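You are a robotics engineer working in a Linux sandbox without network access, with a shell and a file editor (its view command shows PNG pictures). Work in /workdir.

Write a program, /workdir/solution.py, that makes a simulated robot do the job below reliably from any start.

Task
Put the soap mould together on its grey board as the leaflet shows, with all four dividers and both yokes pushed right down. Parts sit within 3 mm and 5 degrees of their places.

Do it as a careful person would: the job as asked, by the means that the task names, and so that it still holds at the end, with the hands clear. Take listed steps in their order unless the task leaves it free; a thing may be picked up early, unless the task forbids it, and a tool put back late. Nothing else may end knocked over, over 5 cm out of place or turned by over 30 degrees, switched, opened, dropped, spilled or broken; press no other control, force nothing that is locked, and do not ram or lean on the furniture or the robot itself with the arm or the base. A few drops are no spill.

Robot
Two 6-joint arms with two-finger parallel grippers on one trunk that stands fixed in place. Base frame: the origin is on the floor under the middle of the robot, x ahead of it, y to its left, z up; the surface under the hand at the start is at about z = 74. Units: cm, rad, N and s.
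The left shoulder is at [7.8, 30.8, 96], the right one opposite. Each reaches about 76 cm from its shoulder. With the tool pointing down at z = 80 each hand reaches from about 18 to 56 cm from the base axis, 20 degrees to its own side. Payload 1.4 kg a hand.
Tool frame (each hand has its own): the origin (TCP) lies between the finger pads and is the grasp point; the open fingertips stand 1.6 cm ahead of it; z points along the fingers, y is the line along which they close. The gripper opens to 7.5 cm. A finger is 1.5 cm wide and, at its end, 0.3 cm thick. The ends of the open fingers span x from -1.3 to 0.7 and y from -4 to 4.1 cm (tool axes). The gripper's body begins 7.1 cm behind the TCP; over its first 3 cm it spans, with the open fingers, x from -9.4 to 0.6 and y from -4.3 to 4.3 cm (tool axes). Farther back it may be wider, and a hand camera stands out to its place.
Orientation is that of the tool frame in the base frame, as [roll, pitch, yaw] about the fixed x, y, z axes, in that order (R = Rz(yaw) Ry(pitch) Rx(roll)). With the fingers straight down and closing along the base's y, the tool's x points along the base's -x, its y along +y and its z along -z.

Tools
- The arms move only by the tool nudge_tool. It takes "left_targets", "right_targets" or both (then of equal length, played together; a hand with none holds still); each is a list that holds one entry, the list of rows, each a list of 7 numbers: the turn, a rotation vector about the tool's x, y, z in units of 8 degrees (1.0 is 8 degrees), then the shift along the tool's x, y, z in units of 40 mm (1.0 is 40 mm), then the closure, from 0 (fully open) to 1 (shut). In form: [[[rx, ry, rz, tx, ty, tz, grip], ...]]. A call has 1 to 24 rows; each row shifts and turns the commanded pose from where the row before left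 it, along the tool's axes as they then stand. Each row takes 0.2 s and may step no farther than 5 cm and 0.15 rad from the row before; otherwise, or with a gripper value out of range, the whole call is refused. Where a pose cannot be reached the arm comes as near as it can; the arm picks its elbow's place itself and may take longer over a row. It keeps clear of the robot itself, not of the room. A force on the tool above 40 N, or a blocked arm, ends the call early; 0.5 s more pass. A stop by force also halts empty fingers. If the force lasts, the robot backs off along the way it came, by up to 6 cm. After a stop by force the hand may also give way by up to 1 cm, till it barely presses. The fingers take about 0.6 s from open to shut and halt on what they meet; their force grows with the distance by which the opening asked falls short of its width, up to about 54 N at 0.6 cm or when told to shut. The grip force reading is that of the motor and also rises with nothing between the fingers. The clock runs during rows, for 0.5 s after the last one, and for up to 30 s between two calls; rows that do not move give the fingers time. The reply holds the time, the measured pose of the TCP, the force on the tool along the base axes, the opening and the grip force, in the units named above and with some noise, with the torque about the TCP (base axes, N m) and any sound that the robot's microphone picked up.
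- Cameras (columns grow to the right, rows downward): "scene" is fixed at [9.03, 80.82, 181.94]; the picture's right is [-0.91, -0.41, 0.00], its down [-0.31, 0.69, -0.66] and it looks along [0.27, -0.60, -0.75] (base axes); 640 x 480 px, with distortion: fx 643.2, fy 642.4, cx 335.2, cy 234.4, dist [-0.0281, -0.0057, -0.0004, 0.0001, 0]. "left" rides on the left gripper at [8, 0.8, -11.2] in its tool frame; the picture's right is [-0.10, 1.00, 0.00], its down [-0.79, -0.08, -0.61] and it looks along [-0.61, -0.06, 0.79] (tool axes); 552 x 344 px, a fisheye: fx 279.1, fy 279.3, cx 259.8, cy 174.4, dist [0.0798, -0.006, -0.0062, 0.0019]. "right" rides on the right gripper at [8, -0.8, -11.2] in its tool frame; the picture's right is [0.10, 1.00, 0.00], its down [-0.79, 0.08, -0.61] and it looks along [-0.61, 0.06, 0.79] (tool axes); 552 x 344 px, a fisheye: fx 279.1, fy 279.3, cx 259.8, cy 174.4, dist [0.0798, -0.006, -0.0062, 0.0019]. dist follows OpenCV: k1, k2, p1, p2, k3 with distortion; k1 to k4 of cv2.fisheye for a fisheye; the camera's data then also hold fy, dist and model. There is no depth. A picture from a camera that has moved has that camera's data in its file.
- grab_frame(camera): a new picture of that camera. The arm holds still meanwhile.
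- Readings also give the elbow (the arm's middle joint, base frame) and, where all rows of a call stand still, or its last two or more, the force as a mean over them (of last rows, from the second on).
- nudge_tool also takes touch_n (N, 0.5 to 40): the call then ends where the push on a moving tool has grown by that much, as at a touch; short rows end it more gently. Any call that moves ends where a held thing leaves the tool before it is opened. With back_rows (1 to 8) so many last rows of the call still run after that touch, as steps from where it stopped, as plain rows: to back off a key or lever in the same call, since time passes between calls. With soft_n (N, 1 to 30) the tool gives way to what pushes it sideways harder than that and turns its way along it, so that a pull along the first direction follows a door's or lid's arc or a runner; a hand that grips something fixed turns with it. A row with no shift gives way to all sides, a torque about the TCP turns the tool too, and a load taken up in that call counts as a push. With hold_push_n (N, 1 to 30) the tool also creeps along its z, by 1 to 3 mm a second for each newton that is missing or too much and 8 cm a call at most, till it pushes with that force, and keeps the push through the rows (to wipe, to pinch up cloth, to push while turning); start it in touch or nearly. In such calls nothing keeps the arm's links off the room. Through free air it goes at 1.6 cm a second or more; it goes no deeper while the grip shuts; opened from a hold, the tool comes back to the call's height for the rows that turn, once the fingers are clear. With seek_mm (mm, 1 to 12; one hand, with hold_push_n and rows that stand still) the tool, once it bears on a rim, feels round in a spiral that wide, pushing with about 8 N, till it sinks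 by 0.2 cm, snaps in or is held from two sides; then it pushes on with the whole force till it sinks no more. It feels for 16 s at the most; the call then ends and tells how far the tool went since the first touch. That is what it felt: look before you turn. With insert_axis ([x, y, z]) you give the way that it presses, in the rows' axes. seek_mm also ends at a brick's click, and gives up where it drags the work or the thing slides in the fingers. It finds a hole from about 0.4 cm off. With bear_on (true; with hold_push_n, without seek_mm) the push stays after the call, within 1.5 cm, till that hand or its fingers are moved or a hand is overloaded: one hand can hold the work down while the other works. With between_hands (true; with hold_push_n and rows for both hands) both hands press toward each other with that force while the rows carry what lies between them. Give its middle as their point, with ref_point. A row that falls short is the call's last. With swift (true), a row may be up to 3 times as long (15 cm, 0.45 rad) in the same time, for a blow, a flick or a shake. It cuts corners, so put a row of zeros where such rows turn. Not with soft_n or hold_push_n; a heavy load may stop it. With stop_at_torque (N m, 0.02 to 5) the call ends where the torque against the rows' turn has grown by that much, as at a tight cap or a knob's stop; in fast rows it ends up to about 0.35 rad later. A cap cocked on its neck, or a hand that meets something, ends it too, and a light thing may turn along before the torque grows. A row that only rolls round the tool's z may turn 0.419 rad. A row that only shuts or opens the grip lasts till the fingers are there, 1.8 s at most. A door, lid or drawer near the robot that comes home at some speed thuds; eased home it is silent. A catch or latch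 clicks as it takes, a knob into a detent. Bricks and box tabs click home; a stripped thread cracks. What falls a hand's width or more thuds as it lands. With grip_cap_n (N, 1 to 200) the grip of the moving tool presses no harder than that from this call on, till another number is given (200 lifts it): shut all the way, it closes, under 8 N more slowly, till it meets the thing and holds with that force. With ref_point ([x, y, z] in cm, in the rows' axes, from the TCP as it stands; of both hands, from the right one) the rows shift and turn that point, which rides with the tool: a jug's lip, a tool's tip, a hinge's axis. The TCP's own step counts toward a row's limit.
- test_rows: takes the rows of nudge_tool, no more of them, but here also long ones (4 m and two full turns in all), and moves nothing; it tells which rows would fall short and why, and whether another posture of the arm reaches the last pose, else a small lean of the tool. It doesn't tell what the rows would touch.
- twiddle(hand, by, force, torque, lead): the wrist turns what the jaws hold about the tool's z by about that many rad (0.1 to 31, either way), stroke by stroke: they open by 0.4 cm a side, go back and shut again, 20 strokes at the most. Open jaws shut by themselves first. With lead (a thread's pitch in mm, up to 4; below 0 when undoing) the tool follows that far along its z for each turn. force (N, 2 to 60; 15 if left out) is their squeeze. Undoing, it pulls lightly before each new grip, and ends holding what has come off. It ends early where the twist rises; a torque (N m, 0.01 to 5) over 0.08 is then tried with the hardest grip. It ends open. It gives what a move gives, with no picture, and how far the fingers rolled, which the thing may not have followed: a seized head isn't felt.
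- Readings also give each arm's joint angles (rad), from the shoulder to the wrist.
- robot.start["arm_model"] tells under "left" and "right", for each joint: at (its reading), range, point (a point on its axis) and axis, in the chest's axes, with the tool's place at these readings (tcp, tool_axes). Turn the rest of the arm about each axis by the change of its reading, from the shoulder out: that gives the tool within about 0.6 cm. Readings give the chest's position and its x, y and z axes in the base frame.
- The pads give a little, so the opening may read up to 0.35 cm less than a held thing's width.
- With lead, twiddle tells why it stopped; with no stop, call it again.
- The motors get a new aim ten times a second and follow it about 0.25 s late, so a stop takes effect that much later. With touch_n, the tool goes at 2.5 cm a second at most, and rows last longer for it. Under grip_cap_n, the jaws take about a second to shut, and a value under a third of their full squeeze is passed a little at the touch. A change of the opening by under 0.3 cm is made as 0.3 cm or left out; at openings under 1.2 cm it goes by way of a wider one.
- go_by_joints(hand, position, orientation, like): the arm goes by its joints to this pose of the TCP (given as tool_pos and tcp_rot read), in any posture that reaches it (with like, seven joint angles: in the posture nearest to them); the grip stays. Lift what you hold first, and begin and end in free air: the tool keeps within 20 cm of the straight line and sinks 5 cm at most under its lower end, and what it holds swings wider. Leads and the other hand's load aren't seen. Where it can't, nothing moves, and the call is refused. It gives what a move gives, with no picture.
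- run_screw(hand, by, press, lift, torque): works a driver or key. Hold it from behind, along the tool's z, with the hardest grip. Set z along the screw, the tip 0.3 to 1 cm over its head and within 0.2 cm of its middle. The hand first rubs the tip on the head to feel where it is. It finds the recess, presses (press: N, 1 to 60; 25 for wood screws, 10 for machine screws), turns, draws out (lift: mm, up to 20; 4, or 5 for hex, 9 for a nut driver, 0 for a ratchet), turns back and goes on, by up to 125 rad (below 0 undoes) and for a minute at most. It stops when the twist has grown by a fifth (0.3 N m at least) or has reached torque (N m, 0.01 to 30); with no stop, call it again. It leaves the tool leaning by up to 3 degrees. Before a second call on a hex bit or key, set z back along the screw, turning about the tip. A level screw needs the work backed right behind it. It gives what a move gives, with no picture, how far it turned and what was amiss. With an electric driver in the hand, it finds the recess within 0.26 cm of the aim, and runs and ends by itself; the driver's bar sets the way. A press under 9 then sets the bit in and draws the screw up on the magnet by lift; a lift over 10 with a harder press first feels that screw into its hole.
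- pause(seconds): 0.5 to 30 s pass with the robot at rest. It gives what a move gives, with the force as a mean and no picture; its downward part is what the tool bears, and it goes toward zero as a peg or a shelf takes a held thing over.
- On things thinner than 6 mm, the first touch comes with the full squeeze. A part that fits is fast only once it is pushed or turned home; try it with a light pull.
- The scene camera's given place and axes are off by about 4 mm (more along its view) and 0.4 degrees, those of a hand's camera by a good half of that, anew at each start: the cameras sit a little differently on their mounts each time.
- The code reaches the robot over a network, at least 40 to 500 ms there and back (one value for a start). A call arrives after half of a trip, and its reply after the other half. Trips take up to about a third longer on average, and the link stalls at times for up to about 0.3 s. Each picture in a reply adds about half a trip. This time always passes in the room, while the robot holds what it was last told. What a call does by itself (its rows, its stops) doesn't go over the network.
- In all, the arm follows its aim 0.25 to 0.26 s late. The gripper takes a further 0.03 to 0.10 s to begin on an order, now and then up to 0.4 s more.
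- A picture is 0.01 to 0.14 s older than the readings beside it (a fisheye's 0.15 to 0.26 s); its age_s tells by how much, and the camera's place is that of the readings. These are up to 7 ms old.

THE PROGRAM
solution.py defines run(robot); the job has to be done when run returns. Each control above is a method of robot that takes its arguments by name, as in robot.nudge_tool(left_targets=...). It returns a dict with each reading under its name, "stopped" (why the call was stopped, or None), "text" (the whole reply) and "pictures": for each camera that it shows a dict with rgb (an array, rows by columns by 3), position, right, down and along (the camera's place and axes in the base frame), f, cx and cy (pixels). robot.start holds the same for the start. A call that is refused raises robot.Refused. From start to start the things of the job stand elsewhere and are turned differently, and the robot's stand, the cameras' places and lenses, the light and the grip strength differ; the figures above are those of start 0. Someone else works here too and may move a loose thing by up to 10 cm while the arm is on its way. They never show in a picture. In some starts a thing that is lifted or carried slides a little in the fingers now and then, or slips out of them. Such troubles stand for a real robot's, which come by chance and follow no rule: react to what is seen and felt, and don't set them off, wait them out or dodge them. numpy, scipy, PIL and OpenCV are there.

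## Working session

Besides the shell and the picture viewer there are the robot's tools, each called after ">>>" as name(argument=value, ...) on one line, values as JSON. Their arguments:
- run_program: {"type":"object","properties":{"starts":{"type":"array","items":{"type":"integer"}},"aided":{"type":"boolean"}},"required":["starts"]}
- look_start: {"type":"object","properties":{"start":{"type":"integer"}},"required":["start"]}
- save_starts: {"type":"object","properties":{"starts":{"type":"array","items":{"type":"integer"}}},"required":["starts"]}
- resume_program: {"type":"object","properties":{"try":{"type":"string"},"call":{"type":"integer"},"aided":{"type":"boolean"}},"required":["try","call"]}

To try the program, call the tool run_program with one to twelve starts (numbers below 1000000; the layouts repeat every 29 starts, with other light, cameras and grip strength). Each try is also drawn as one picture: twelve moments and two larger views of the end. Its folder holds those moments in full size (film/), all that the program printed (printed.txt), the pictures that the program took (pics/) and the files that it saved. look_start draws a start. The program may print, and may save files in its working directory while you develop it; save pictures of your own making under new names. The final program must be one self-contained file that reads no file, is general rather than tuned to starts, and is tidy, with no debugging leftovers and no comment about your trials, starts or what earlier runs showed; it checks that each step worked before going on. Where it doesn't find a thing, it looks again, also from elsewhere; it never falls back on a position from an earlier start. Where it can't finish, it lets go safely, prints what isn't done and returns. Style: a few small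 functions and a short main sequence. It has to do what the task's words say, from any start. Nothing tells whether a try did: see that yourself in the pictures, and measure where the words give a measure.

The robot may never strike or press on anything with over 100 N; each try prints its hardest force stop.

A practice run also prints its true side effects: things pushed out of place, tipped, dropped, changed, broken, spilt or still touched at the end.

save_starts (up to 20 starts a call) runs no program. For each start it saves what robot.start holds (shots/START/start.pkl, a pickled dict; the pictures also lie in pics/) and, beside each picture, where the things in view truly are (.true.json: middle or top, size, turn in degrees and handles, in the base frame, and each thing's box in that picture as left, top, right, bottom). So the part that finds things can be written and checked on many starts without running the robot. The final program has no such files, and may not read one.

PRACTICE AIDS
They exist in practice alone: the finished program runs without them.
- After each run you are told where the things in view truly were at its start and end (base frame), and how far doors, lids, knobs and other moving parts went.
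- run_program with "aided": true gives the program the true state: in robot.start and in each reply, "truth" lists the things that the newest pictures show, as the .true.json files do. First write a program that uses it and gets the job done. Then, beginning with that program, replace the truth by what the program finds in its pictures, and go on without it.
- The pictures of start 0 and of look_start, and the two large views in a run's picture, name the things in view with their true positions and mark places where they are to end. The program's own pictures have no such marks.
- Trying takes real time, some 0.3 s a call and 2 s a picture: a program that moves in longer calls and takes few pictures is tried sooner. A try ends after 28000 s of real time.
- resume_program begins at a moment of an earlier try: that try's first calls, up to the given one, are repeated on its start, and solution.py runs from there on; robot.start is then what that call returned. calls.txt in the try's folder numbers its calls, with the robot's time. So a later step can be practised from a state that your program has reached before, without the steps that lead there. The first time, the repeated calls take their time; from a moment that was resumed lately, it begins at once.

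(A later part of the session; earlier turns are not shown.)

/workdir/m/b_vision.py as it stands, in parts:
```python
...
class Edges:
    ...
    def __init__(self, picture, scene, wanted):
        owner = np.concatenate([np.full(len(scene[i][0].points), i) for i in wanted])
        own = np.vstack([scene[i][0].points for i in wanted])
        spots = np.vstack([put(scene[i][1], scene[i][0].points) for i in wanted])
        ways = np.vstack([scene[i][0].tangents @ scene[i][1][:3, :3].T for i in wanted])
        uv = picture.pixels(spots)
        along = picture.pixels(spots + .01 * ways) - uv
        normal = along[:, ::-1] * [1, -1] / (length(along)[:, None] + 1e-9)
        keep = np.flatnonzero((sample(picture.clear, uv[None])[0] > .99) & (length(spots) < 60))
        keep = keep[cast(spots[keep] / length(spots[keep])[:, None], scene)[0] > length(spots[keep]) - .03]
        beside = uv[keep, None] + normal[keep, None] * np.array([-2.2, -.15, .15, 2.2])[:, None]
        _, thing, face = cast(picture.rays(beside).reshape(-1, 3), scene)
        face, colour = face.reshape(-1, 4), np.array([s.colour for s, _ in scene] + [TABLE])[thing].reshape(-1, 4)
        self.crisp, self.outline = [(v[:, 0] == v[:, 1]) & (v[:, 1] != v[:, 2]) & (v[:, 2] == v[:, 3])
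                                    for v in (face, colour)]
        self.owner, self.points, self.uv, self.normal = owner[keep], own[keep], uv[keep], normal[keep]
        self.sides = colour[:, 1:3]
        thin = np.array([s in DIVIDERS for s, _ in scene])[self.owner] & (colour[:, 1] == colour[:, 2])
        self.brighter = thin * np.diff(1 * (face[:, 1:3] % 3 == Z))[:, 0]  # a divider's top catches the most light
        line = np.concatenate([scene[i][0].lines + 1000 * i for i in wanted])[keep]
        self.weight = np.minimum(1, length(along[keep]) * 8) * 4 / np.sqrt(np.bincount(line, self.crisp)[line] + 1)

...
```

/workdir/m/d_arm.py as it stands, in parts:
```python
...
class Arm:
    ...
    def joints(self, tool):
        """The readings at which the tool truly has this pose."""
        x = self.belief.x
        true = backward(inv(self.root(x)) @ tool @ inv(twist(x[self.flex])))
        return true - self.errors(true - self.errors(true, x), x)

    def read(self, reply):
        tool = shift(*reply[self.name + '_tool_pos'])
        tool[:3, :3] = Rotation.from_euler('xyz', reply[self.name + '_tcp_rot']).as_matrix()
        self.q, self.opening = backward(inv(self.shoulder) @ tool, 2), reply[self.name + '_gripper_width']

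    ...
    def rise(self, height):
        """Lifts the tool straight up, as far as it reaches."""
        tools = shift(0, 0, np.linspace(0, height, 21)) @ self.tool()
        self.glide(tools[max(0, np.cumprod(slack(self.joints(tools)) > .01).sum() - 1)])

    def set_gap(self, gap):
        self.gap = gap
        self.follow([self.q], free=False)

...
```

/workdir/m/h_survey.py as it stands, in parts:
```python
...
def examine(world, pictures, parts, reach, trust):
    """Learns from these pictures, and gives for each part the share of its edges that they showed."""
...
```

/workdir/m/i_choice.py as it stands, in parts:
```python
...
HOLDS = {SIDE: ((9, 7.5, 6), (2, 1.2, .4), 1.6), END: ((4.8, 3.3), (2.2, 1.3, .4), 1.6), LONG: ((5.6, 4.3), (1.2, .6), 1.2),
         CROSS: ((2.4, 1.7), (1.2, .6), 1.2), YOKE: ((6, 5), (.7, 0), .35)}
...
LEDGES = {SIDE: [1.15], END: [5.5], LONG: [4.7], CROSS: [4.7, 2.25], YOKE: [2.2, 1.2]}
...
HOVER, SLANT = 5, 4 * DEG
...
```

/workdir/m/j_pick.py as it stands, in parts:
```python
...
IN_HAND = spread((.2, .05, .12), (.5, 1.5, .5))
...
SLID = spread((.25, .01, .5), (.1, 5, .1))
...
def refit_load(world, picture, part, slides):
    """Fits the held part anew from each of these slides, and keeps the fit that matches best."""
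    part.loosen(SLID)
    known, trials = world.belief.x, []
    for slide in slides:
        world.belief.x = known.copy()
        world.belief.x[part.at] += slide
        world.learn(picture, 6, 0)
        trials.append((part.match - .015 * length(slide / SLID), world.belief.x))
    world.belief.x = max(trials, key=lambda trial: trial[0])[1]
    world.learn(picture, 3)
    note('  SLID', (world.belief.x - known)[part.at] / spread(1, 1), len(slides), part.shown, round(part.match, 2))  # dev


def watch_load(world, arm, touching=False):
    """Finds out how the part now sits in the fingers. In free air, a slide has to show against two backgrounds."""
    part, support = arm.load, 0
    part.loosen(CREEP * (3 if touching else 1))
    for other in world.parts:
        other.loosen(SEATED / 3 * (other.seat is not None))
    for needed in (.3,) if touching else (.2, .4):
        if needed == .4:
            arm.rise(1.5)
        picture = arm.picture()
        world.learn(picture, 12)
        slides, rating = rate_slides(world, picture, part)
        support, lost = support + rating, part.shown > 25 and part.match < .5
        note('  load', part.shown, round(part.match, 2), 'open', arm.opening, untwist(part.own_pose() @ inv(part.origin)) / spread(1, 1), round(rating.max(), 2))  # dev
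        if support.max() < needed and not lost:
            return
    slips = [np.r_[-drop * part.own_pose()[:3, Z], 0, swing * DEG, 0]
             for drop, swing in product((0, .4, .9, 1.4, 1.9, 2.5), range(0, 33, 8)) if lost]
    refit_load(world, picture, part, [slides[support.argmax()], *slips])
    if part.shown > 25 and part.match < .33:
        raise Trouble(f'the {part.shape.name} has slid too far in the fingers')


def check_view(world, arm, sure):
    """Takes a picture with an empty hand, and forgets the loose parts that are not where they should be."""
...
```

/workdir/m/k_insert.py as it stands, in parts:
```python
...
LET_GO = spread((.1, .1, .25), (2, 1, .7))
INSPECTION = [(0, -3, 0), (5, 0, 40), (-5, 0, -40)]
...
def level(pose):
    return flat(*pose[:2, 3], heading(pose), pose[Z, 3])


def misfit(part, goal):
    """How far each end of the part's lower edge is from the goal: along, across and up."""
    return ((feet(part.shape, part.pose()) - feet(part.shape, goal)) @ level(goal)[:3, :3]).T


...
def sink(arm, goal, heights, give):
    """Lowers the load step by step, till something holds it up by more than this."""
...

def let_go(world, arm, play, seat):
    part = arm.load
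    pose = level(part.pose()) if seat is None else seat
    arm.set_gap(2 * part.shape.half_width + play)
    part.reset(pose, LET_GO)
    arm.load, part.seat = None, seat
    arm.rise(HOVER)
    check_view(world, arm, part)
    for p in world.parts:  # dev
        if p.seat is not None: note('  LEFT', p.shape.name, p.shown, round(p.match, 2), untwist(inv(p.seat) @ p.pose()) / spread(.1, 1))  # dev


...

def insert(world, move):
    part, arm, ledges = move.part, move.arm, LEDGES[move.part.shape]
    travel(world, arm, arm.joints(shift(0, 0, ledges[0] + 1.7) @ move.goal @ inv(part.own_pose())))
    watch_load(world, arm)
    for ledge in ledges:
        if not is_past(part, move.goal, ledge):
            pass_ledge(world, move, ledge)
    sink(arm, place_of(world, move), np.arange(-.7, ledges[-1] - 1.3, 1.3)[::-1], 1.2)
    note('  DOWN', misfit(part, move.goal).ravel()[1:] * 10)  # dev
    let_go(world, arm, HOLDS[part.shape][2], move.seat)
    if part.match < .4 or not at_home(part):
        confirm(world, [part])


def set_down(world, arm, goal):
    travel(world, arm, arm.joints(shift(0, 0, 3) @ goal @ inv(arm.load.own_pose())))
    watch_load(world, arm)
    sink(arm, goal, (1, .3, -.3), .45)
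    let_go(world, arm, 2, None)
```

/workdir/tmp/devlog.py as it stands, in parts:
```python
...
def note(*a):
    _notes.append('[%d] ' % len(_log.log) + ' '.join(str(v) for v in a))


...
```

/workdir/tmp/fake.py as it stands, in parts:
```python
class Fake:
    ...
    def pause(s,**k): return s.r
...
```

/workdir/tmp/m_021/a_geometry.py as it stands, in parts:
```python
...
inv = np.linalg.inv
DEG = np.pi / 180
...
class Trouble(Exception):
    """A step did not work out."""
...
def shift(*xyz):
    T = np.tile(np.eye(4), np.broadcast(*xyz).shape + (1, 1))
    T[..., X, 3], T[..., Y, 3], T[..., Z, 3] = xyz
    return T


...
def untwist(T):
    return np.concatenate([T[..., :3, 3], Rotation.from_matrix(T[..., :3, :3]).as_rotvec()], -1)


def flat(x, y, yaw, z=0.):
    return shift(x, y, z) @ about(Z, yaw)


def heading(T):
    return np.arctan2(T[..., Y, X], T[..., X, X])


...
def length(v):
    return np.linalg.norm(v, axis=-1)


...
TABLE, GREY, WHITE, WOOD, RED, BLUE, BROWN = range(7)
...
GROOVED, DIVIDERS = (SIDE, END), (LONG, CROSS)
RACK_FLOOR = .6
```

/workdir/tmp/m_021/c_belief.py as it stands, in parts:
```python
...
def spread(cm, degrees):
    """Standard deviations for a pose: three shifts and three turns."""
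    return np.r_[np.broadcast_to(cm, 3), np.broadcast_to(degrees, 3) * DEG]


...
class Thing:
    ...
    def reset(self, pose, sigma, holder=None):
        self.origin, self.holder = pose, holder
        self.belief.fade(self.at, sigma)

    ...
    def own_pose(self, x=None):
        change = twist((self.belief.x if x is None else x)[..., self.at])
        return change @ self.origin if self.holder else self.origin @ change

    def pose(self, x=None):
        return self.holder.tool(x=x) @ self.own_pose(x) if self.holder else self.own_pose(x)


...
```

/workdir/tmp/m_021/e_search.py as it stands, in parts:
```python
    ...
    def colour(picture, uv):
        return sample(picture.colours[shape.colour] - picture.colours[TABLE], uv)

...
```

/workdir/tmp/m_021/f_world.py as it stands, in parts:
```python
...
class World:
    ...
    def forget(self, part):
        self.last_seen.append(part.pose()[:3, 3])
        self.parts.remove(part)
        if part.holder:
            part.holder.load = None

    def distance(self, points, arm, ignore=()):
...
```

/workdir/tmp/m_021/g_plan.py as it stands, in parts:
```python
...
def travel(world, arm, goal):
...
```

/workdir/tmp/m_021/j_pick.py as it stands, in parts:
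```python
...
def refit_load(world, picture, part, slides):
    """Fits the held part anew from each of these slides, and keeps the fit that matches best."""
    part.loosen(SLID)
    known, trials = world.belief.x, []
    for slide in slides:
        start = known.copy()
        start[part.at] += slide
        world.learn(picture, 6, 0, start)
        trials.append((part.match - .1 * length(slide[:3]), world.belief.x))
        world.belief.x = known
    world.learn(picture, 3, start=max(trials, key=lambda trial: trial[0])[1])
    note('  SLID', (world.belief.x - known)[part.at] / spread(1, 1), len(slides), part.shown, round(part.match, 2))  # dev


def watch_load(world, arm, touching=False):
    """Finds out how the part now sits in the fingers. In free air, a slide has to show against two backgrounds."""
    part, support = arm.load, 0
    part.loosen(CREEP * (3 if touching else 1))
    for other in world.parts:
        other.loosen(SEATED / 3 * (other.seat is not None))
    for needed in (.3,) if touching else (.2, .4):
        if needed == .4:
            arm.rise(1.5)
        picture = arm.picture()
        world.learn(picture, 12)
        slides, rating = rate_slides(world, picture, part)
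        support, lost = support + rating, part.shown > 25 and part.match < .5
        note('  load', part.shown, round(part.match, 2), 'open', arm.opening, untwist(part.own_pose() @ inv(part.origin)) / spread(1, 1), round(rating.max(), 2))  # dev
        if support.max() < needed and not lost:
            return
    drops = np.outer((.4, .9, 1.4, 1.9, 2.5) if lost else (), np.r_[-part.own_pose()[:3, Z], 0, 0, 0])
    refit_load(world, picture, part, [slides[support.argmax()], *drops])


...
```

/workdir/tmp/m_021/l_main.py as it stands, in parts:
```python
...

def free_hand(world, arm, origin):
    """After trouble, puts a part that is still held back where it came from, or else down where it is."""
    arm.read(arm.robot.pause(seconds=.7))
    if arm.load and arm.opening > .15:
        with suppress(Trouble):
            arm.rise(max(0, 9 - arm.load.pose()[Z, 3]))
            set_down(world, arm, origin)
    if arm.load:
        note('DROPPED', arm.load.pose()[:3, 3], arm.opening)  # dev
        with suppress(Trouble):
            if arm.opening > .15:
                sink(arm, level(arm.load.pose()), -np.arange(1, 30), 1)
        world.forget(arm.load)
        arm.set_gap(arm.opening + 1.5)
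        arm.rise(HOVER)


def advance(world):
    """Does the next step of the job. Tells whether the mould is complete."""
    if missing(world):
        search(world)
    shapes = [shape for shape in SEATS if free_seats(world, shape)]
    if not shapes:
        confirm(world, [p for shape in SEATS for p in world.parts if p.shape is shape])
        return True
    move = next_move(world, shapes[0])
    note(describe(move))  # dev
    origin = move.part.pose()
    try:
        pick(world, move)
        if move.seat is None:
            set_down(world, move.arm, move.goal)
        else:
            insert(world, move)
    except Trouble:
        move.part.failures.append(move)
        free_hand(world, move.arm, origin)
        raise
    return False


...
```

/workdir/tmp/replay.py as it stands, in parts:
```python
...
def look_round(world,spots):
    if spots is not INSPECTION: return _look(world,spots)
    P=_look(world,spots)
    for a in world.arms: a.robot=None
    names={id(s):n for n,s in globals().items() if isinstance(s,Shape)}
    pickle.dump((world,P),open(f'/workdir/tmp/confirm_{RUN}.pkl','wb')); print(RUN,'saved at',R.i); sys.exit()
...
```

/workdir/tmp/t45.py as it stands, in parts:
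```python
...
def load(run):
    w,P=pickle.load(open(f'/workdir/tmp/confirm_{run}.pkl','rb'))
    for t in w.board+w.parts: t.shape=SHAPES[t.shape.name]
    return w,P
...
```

```bash
cd /workdir && python3 - <<'E'
def sub(f,a,b):
    s=open('m/'+f).read(); assert s.count(a)==1,(f,a,s.count(a)); open('m/'+f,'w').write(s.replace(a,b))
sub('b_vision.py',"thin = np.array([s in DIVIDERS for s, _ in scene])[self.owner] & (colour[:, 1] == colour[:, 2])\n        self.brighter = thin * np.diff(1 * (face[:, 1:3] % 3 == Z))[:, 0]  # a divider's top catches the most light",
"on_top = 1 * (face[:, 1:3] % 3 == Z)  # the narrow top of a blue divider is its brightest face\n        self.brighter = (self.sides == BLUE).all(1) * (on_top[:, 1] - on_top[:, 0])")
sub('j_pick.py',"trials.append((part.match - .015 * length(slide / SLID), world.belief.x))","trials.append((part.match - .1 * length(slide[:3]), world.belief.x))")
sub('j_pick.py','''    slips = [np.r_[-drop * part.own_pose()[:3, Z], 0, swing * DEG, 0]
             for drop, swing in product((0, .4, .9, 1.4, 1.9, 2.5), range(0, 33, 8)) if lost]
    refit_load(world, picture, part, [slides[support.argmax()], *slips])
''','''    drops = np.outer((.4, .9, 1.4, 1.9, 2.5) if lost else (), np.r_[-part.own_pose()[:3, Z], 0, 0, 0])
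    refit_load(world, picture, part, [slides[support.argmax()], *drops])
''')
s=open('m/k_insert.py').read()
a=s.index('def let_go('); b=s.index('def insert(')
s=s[:a]+'''def let_go(world, arm, play, pose, seat=None):
    part, arm.load = arm.load, None
    part.reset(pose, LET_GO)
    part.seat = seat
    arm.set_gap(2 * part.shape.half_width + play)
    arm.rise(HOVER)
    check_view(world, arm, part)
    for p in world.parts:  # dev
        if p.seat is not None: note('  LEFT', p.shape.name, p.shown, round(p.match, 2), untwist(inv(p.seat) @ p.pose()) / spread(.1, 1))  # dev


def at_home(part):
    return abs(misfit(part, part.seat)).max() < .3


def confirm(world, parts):
    """Looks at these parts from several sides. One that is not right down in its seat counts as loose again."""
    pictures, unseen = look_round(world, INSPECTION), parts
    for reach, caught in (3, 0), (12, 0), (12, 1):
        if unseen:
            for part in unseen:
                part.reset(shift(0, 0, caught * LEDGES[part.shape][-1]) @ part.seat, LET_GO)
            examine(world, pictures, unseen, reach, .03)
            shares = examine(world, pictures, unseen, 3, 1)
            for p, share in zip(unseen, shares): note('  CONFIRM', p.shape.name, round(share, 2), misfit(p, p.seat).ravel()[1:] * 10)  # dev
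            unseen = [part for part, share in zip(unseen, shares) if share < .5]
    for part in reversed(parts):
        if part in unseen:
            world.forget(part)
            raise Trouble(f'the {part.shape.name} is not seen in its place')
        if not at_home(part):
            part.seat = None
            raise Trouble(f'the {part.shape.name} is not right down in its place')


'''+s[b:]
s=s.replace("let_go(world, arm, HOLDS[part.shape][2], move.seat)","let_go(world, arm, HOLDS[part.shape][2], move.seat, move.seat)")
s=s.replace("    let_go(world, arm, 2, None)\n","    let_go(world, arm, 2, level(arm.load.pose()))\n")
open('m/k_insert.py','w').write(s)
s=open('m/l_main.py').read()
a=s.index('def free_hand('); b=s.index('def advance(')
s=s[:a]+'''def free_hand(world, arm, origin):
    """After trouble, puts a part that is still held back where it came from, or else down where it is."""
    part = arm.load
    arm.read(arm.robot.pause(seconds=.7))
    note('DROPPED' if arm.opening < .15 else 'BACK', part.pose()[:3, 3], arm.opening)  # dev
    if arm.opening > .15:
        part.reset(part.origin @ shift(0, 0, -4), IN_HAND, arm)  # it may have slid, and hang this much lower
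        with suppress(Trouble):
            arm.rise(max(0, 7 - part.pose()[Z, 3]))
            travel(world, arm, arm.joints(shift(0, 0, 1.5) @ origin @ inv(part.own_pose())))
        with suppress(Trouble):
            sink(arm, level(part.pose()), -np.arange(1, 30), 1)
    with suppress(Trouble):
        let_go(world, arm, 2, flat(*part.pose()[:2, 3], heading(part.pose()), RACK_FLOOR * (part.shape in DIVIDERS)))


'''+s[b:]
s=s.replace("        free_hand(world, move.arm, origin)\n","        if move.arm.load:\n            free_hand(world, move.arm, origin)\n")
open('m/l_main.py','w').write(s)
sub('f_world.py','''        self.parts.remove(part)
        if part.holder:
            part.holder.load = None
''','''        self.parts.remove(part)
''')
E
for a in "022_start42 80 200" "022_start62 90 210" "022_start74 80 170"  "022_start89 175 260"; do echo == $a; python3 tmp/t40.py $a SEEN,hook,sink,DIP,SLID -7 | cut -c1-140 | head -26; done
```

```text
== 022_start42 80 200
[99]     SEEN [ 1.   -1.55 -1.45 19.03 18.74] true [ 0.5  -7.    2.75] low 1.9 span 7.2
[105]     SEEN [ 0.28 -0.26  0.17 17.91 17.92] true [ 0.4  -6.9   2.65] low 1.8 span 7.2
[106]   hook [ 2.37  0.97  2.7   8.53 10.08] q [-40.  54.  65.  49. -13. -48.] miss [ 0.2  -0.87  1.27 -0.42 -0.23 -0.09]
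[107]   sink 0.1 [1.87 2.45 4.47 7.24 9.64] q [-40.  55.  65.  49. -13. -48.] miss [-0.08 -1.01 -0.35  1.17  0.32  0.76]
[109]   DIP 1.15 [ 0.83  2.18  4.14  7.5  10.65] 0 0 true [ 0.2  -6.6   0.75] low 0.8 span 5.5
[115]     SEEN [-0.5  -0.12 -0.38 15.99 16.06] true [ 0.3  -6.9   2.45] low 1.6 span 7.2
[116]   hook [ 2.37  0.16  0.73  7.79 10.52] q [-40.  54.  65.  49. -13. -48.] miss [ 0.25 -1.08  2.17 -1.11 -0.58 -0.27]
[117]   sink 0.1 [1.5  0.79 0.15 5.29 7.74] q [-40.  54.  65.  49. -13. -49.] miss [ 0.05 -1.15  0.77  0.42 -0.64  0.38]
[119]   DIP 1.15 [-0.53  1.23  1.32  5.53  8.31] 0 0 true [-0.   -6.8   0.55] low 0.5 span 5.6
[126]     SEEN [ 0.37 -0.72 -0.3  17.14 17.59] true [ 0.4  -7.    2.55] low 1.7 span 7.2
[129]     SEEN [ 0.34  0.34 -0.01 18.74 19.43] true [ 0.4  -6.9   2.75] low 1.8 span 7.3
[130]   hook [ 2.45  0.29  2.11  8.04 10.85] q [-40.  54.  66.  48. -13. -48.] miss [ 0.21 -1.19  2.28 -1.33 -0.36  0.01]
[131]   sink 0.1 [1.17 0.86 0.28 4.75 7.28] q [-40.  54.  66.  48. -13. -49.] miss [-0.07 -1.28  1.1   0.1  -0.5   0.39]
[133]   DIP 1.15 [-0.4   0.83  0.88  4.53  7.7 ] 0 0 true [-0.   -6.8   0.45] low 0.4 span 5.5
[140]     SEEN [-0.69 -0.47 -0.85 18.21 17.71] true [ 0.3  -6.9   2.55] low 1.8 span 7.0
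[144]     SEEN [ 0.02  0.32  0.11 20.55 20.77] true [ 0.4  -6.9   2.85] low 2.0 span 7.1
[145]   hook [ 1.93  0.61  0.96  8.09 10.7 ] q [-40.  54.  65.  49. -13. -49.] miss [ 0.33 -1.41  2.5  -1.16 -0.53 -0.36]
[146]   sink 0.1 [1.47 1.19 0.84 5.98 8.32] q [-40.  54.  66.  48. -13. -49.] miss [ 0.16 -1.6   1.24  0.18 -0.45  0.45]
[148]   DIP 1.15 [-0.35  1.82  1.31  5.93  8.75] 0 0.05 true [-0.   -6.8   0.55] low 0.5 span 5.6
[154]     SEEN [ 0.35 -0.91 -1.95 18.11 18.14] true [ 0.4  -7.1   2.55] low 1.8 span 7.0
[160]     SEEN [ 0.02  1.36  2.44 17.74 18.55] true [ 0.4  -6.8   2.55] low 1.7 span 7.2
[166]     SEEN [-1.39 -1.62  0.02 17.84 16.78] true [ 0.2  -7.    2.45] low 1.8 span 6.9
[167]   hook [1.99 1.08 0.25 6.97 8.3 ] q [-40.  54.  65.  49. -13. -49.] miss [ 0.34 -1.1   1.85 -0.58 -0.46 -0.51]
[168]   sink 0.1 [0.22 1.97 2.67 2.59 4.49] q [-40.  55.  66.  48. -13. -49.] miss [ 0.14 -1.11  0.72  0.47 -0.53 -0.44]
[169]   sink -0.4 [2.38 0.66 0.81 0.18 2.91] q [-40.  55.  66.  47. -13. -48.] miss [ 0.42 -1.45  0.69  0.68 -0.72 -0.23]
[171]   DIP 1.15 [0.47 0.85 1.22 0.1  3.99] 0 -0.05 true [ 0.1  -6.8   0.05] low 0.0 span 5.5
== 022_start62 90 210
[90]   DIP 1.15 [ 0.14  0.07 -0.2   0.36  0.27] 0 0 true [-0.    6.7   0.05] low 0.0 span 5.6
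[91]   sink -0.7 [ 0.27 -0.14  0.42 -0.26 -0.83] q [-25.  67.  46.  43. -31. -59.] miss [ 0.23 -1.45  0.68  1.68  0.62 -0.36]
[112]     SEEN [ 1.01 -1.79 -2.97 18.08 17.83] true [ 0.5  -7.1   2.65] low 1.8 span 7.3
[118]     SEEN [-1.    0.31  0.93 18.5  18.4 ] true [ 0.3  -6.8   2.75] low 1.8 span 7.4
[121]     SEEN [-0.98  0.46  0.27 18.9  18.4 ] true [ 0.3  -6.8   2.75] low 1.8 span 7.4
[122]   hook [ 1.38 -0.    0.75  6.44  8.63] q [-43.  55.  63.  49.  -9. -45.] miss [ 0.32 -1.21  1.86 -0.46 -0.52 -0.39]
[123]   sink 0.1 [0.8  0.42 0.29 4.82 7.09] q [-43.  55.  64.  49.  -9. -45.] miss [ 0.27 -1.43  0.51  1.09 -0.61  0.35]
[125]   DIP 1.15 [-0.96  0.27  0.26  4.58  6.78] 0 0 true [-0.   -6.8   0.55] low 0.4 span 5.7
[129]     SEEN [-1.05 -0.35 -1.3  16.18 15.46] true [ 0.4  -6.9   2.45] low 1.5 span 7.3
[135]     SEEN [ 1.52  1.36  2.06 19.15 20.42] true [ 0.6  -6.7   2.85] low 1.9 span 7.4
[141]     SEEN [-0.58 -1.08 -0.28 16.34 16.19] true [ 0.4  -6.9   2.45] low 1.6 span 7.3
[142]   hook [ 1.86  2.12  1.97  7.62 10.57] q [-43.  55.  63.  49.  -8. -45.] miss [ 0.44 -1.24  2.21 -1.06 -0.54 -0.69]
[143]   sink 0.1 [1.52 2.4  3.04 7.61 8.78] q [-43.  55.  63.  49.  -8. -45.] miss [ 0.27 -1.46  0.66  0.58 -0.   -0.42]
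[145]   DIP 1.15 [-0.7   3.13  4.04  8.25  9.58] 0 0 true [-0.   -6.5   0.85] low 0.8 span 5.6
[152]     SEEN [ 2.33  1.24  0.15 20.66 22.82] true [ 0.7  -6.8   3.05] low 2.0 span 7.5
[158]     SEEN [-0.81  0.2   0.03 17.05 17.04] true [ 0.3  -6.9   2.55] low 1.6 span 7.3
[159]   hook [2.14 2.05 2.32 8.01 9.89] q [-43.  55.  63.  49.  -8. -45.] miss [ 0.5  -0.88  1.3  -0.32 -0.43 -0.74]
[160]   sink 0.1 [2.36 3.33 3.78 7.77 9.06] q [-43.  56.  63.  50.  -8. -45.] miss [ 0.35 -0.95 -0.59  1.46 -0.05 -0.07]
[162]   DIP 1.15 [-0.54  3.85  4.87  8.18  9.59] 0 0 true [ 0.1  -6.4   0.85] low 0.8 span 5.5
[169]     SEEN [ 0.04 -0.19 -0.6  18.7  18.12] true [ 0.4  -6.9   2.65] low 1.8 span 7.2
[175]     SEEN [-0.48  0.48  0.58 18.18 18.04] true [ 0.4  -6.8   2.65] low 1.8 span 7.2
[181]     SEEN [-0.81 -0.16  0.84 19.29 18.72] true [ 0.3  -6.8   2.75] low 1.9 span 7.2
[182]   hook [ 1.93  1.97  2.59  7.97 10.98] q [-43.  55.  64.  49.  -8. -45.] miss [ 0.64 -1.07  1.75 -0.73 -0.42 -0.62]
[183]   sink 0.1 [2.53 2.86 2.38 7.31 9.76] q [-43.  55.  64.  49.  -8. -45.] miss [ 0.42 -1.33  0.31  0.72 -0.08  0.22]
[185]   DIP 1.15 [-0.6   4.21  5.3   8.13 10.02] 0 0.05 true [-0.   -6.4   0.85] low 0.7 span 5.7
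[189]     SEEN [-0.2  -0.72 -1.48 16.23 15.98] true [ 0.4  -7.    2.45] low 1.5 span 7.4
== 022_start74 80 170
[100]     SEEN [ 2.08  0.94  0.07 21.41 24.41] true [ 0.7  -6.9   3.15] low 2.1 span 7.7
[105]     SEEN [ 0.95  0.28 -0.29 19.18 19.18] true [ 0.5  -6.9   2.75] low 1.8 span 7.5
[106]   hook [ 3.46  2.08  2.12  8.98 10.79] q [-41.  55.  64.  49. -12. -49.] miss [ 0.16 -0.13  0.22  0.22 -0.28 -0.42]
[107]   sink 0.1 [ 1.83  4.19  4.74  7.9  10.32] q [-40.  55.  64.  49. -12. -50.] miss [-0.12 -0.47 -1.07  1.59 -0.13  0.36]
[109]   DIP 1.15 [ 0.9   3.81  3.98  7.94 11.41] 0 0 true [ 0.2  -6.5   0.85] low 0.7 span 5.8
[116]     SEEN [-1.13 -0.72 -0.65 16.94 15.84] true [ 0.3  -6.9   2.55] low 1.6 span 7.3
[122]     SEEN [ 1.68  0.7   1.06 18.5  18.94] true [ 0.6  -6.8   2.75] low 1.8 span 7.4
[126]     SEEN [ 0.06 -0.43 -0.15 17.33 16.87] true [ 0.4  -6.9   2.55] low 1.7 span 7.3
[127]   hook [1.73 1.89 2.95 6.9  9.71] q [-41.  55.  65.  48. -12. -49.] miss [ 0.26 -0.33  0.72 -0.19 -0.28 -0.26]
[128]   sink 0.1 [2.02 1.87 2.38 6.39 9.2 ] q [-41.  55.  65.  48. -12. -49.] miss [ 0.24 -0.64 -0.74  1.49 -0.29  0.65]
[130]   DIP 1.15 [ 0.34  1.89  2.98  6.56 10.32] 0 0 true [ 0.1  -6.6   0.75] low 0.6 span 5.8
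[135]     SEEN [ 0.86 -1.04 -1.01 18.64 18.48] true [ 0.6  -7.    2.65] low 1.8 span 7.3
[141]     SEEN [ 0.82 -0.04  0.15 19.13 19.99] true [ 0.6  -6.9   2.75] low 1.8 span 7.4
[142]   hook [ 2.45  1.38  2.26  8.01 10.45] q [-41.  55.  65.  49. -12. -49.] miss [ 0.03 -0.43  0.66 -0.13 -0.2  -0.02]
[143]   sink 0.1 [0.12 0.51 0.4  2.42 3.74] q [-41.  55.  66.  48. -12. -49.] miss [-0.28 -0.64  0.3   0.63  0.06  0.68]
[144]   sink -0.4 [ 1.75  0.56 -0.32  0.72  2.59] q [-41.  55.  66.  48. -12. -49.] miss [-0.24 -0.62  0.64  1.54  0.17  0.05]
[146]   DIP 1.15 [-0.09  0.81  0.4   0.56  2.65] 0 0 true [ 0.1  -6.8   0.05] low 0.0 span 5.5
[147]   sink -0.7 [ 0.72  0.19 -0.52  1.02  1.67] q [-41.  56.  65.  48. -12. -49.] miss [ 0.07 -0.77  0.23  2.38 -0.26 -0.4 ]
== 022_start89 175 260
[198]     SEEN [ 0.75 -1.92 -2.16 17.22 16.35] true [ 0.5  -7.1   2.65] low 1.6 span 7.7
[202]     SEEN [-0.27  0.28  0.84 18.41 17.36] true [ 0.4  -6.8   2.75] low 1.7 span 7.7
[208]     SEEN [ 0.27 -1.18 -0.1  16.21 15.6 ] true [ 0.5  -7.    2.55] low 1.4 span 7.8
[209]   hook [1.82 1.57 1.73 7.05 9.16] q [-43.  46.  81.  49.  -4. -49.] miss [ 0.23 -0.33 -0.03  0.48 -0.45 -0.64]
[210]   sink 0.1 [1.32 1.05 1.19 4.34 6.17] q [-43.  46.  82.  49.  -4. -49.] miss [ 0.17 -0.56 -1.12  1.78 -0.44 -0.4 ]
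[211]   sink -0.4 [1.27 0.6  1.32 2.35 4.17] q [-43.  46.  82.  48.  -4. -49.] miss [ 0.14 -0.97 -1.13  2.15 -0.39 -0.18]
[213]   DIP 1.15 [-0.1   0.88  1.49  1.66  6.69] 0 0 true [ 0.1  -6.8   0.45] low 0.0 span 6.4
[220]     SEEN [ 0.74 -0.23 -0.91 18.18 18.04] true [ 0.5  -7.    2.75] low 1.6 span 7.8
[226]     SEEN [-0.5  -1.07 -1.89 16.96 15.16] true [ 0.4  -7.1   2.55] low 1.5 span 7.6
[232]     SEEN [ 0.56  0.03  0.61 16.63 17.11] true [ 0.5  -6.9   2.65] low 1.5 span 7.8
[233]   hook [1.65 1.83 1.49 7.29 8.23] q [-43.  46.  81.  50.  -3. -49.] miss [ 0.17 -0.04 -0.38  0.69 -0.32 -0.64]
[234]   sink 0.1 [1.35 0.39 1.3  5.14 6.31] q [-43.  46.  81.  50.  -3. -49.] miss [-0.07 -0.19 -1.81  2.43  0.44 -0.29]
[236]   DIP 1.15 [-0.43  0.67  1.76  4.94  6.94] 0 0 true [ 0.1  -6.8   0.55] low 0.3 span 6.1
[243]     SEEN [ 1.11 -0.37  0.27 18.43 18.58] true [ 0.6  -6.9   2.85] low 1.7 span 7.8
[244]   hook [1.08 0.46 0.07 4.12 4.7 ] q [-43.  47.  81.  50.  -3. -49.] miss [ 0.17  0.21 -0.29  0.39 -0.34 -0.67]
[245]   sink 0.1 [0.31 0.71 0.61 1.78 2.94] q [-43.  47.  81.  49.  -3. -49.] miss [ 0.01 -0.18 -1.25  1.53 -0.32 -0.59]
[246]   sink -0.4 [ 0.92  0.39 -0.26  1.53  2.11] q [-43.  47.  81.  49.  -3. -49.] miss [ 0.18 -0.58 -1.66  2.41 -0.3  -0.73]
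[248]   DIP 1.15 [-1.53  0.68  0.9   1.73  2.18] 0 0 true [-0.   -6.8   0.15] low 0.0 span 5.9
[249]   sink -0.7 [-0.94 -0.09 -0.26  1.33 -1.02] q [-43.  47.  81.  49.  -2. -49.] miss [-0.01 -0.98 -1.07  2.52  1.07 -0.5 ]
```

```bash
cd /workdir; ls; ls m; wc -l m/*.py; cat build.sh
```

```text
__pycache__
build.sh
m
pics
runs
shots
solution.py
src
start0
tmp
a_geometry.py
b_vision.py
c_belief.py
d_arm.py
e_search.py
f_world.py
g_plan.py
h_survey.py
i_choice.py
j_pick.py
k_insert.py
l_main.py
  173 m/a_geometry.py
  133 m/b_vision.py
   96 m/c_belief.py
  125 m/d_arm.py
  147 m/e_search.py
   88 m/f_world.py
  101 m/g_plan.py
  128 m/h_survey.py
   98 m/i_choice.py
  101 m/j_pick.py
  158 m/k_insert.py
   68 m/l_main.py
 1416 total
#!/bin/bash
# build.sh [final]
cd /workdir
if [ -z "$1" ]; then cat m/[a-y]_*.py tmp/devlog.py > solution.py; else cat m/[a-y]_*.py | grep -v '# dev$' > solution.py; fi
python3 -m py_compile solution.py && wc -l solution.py
```

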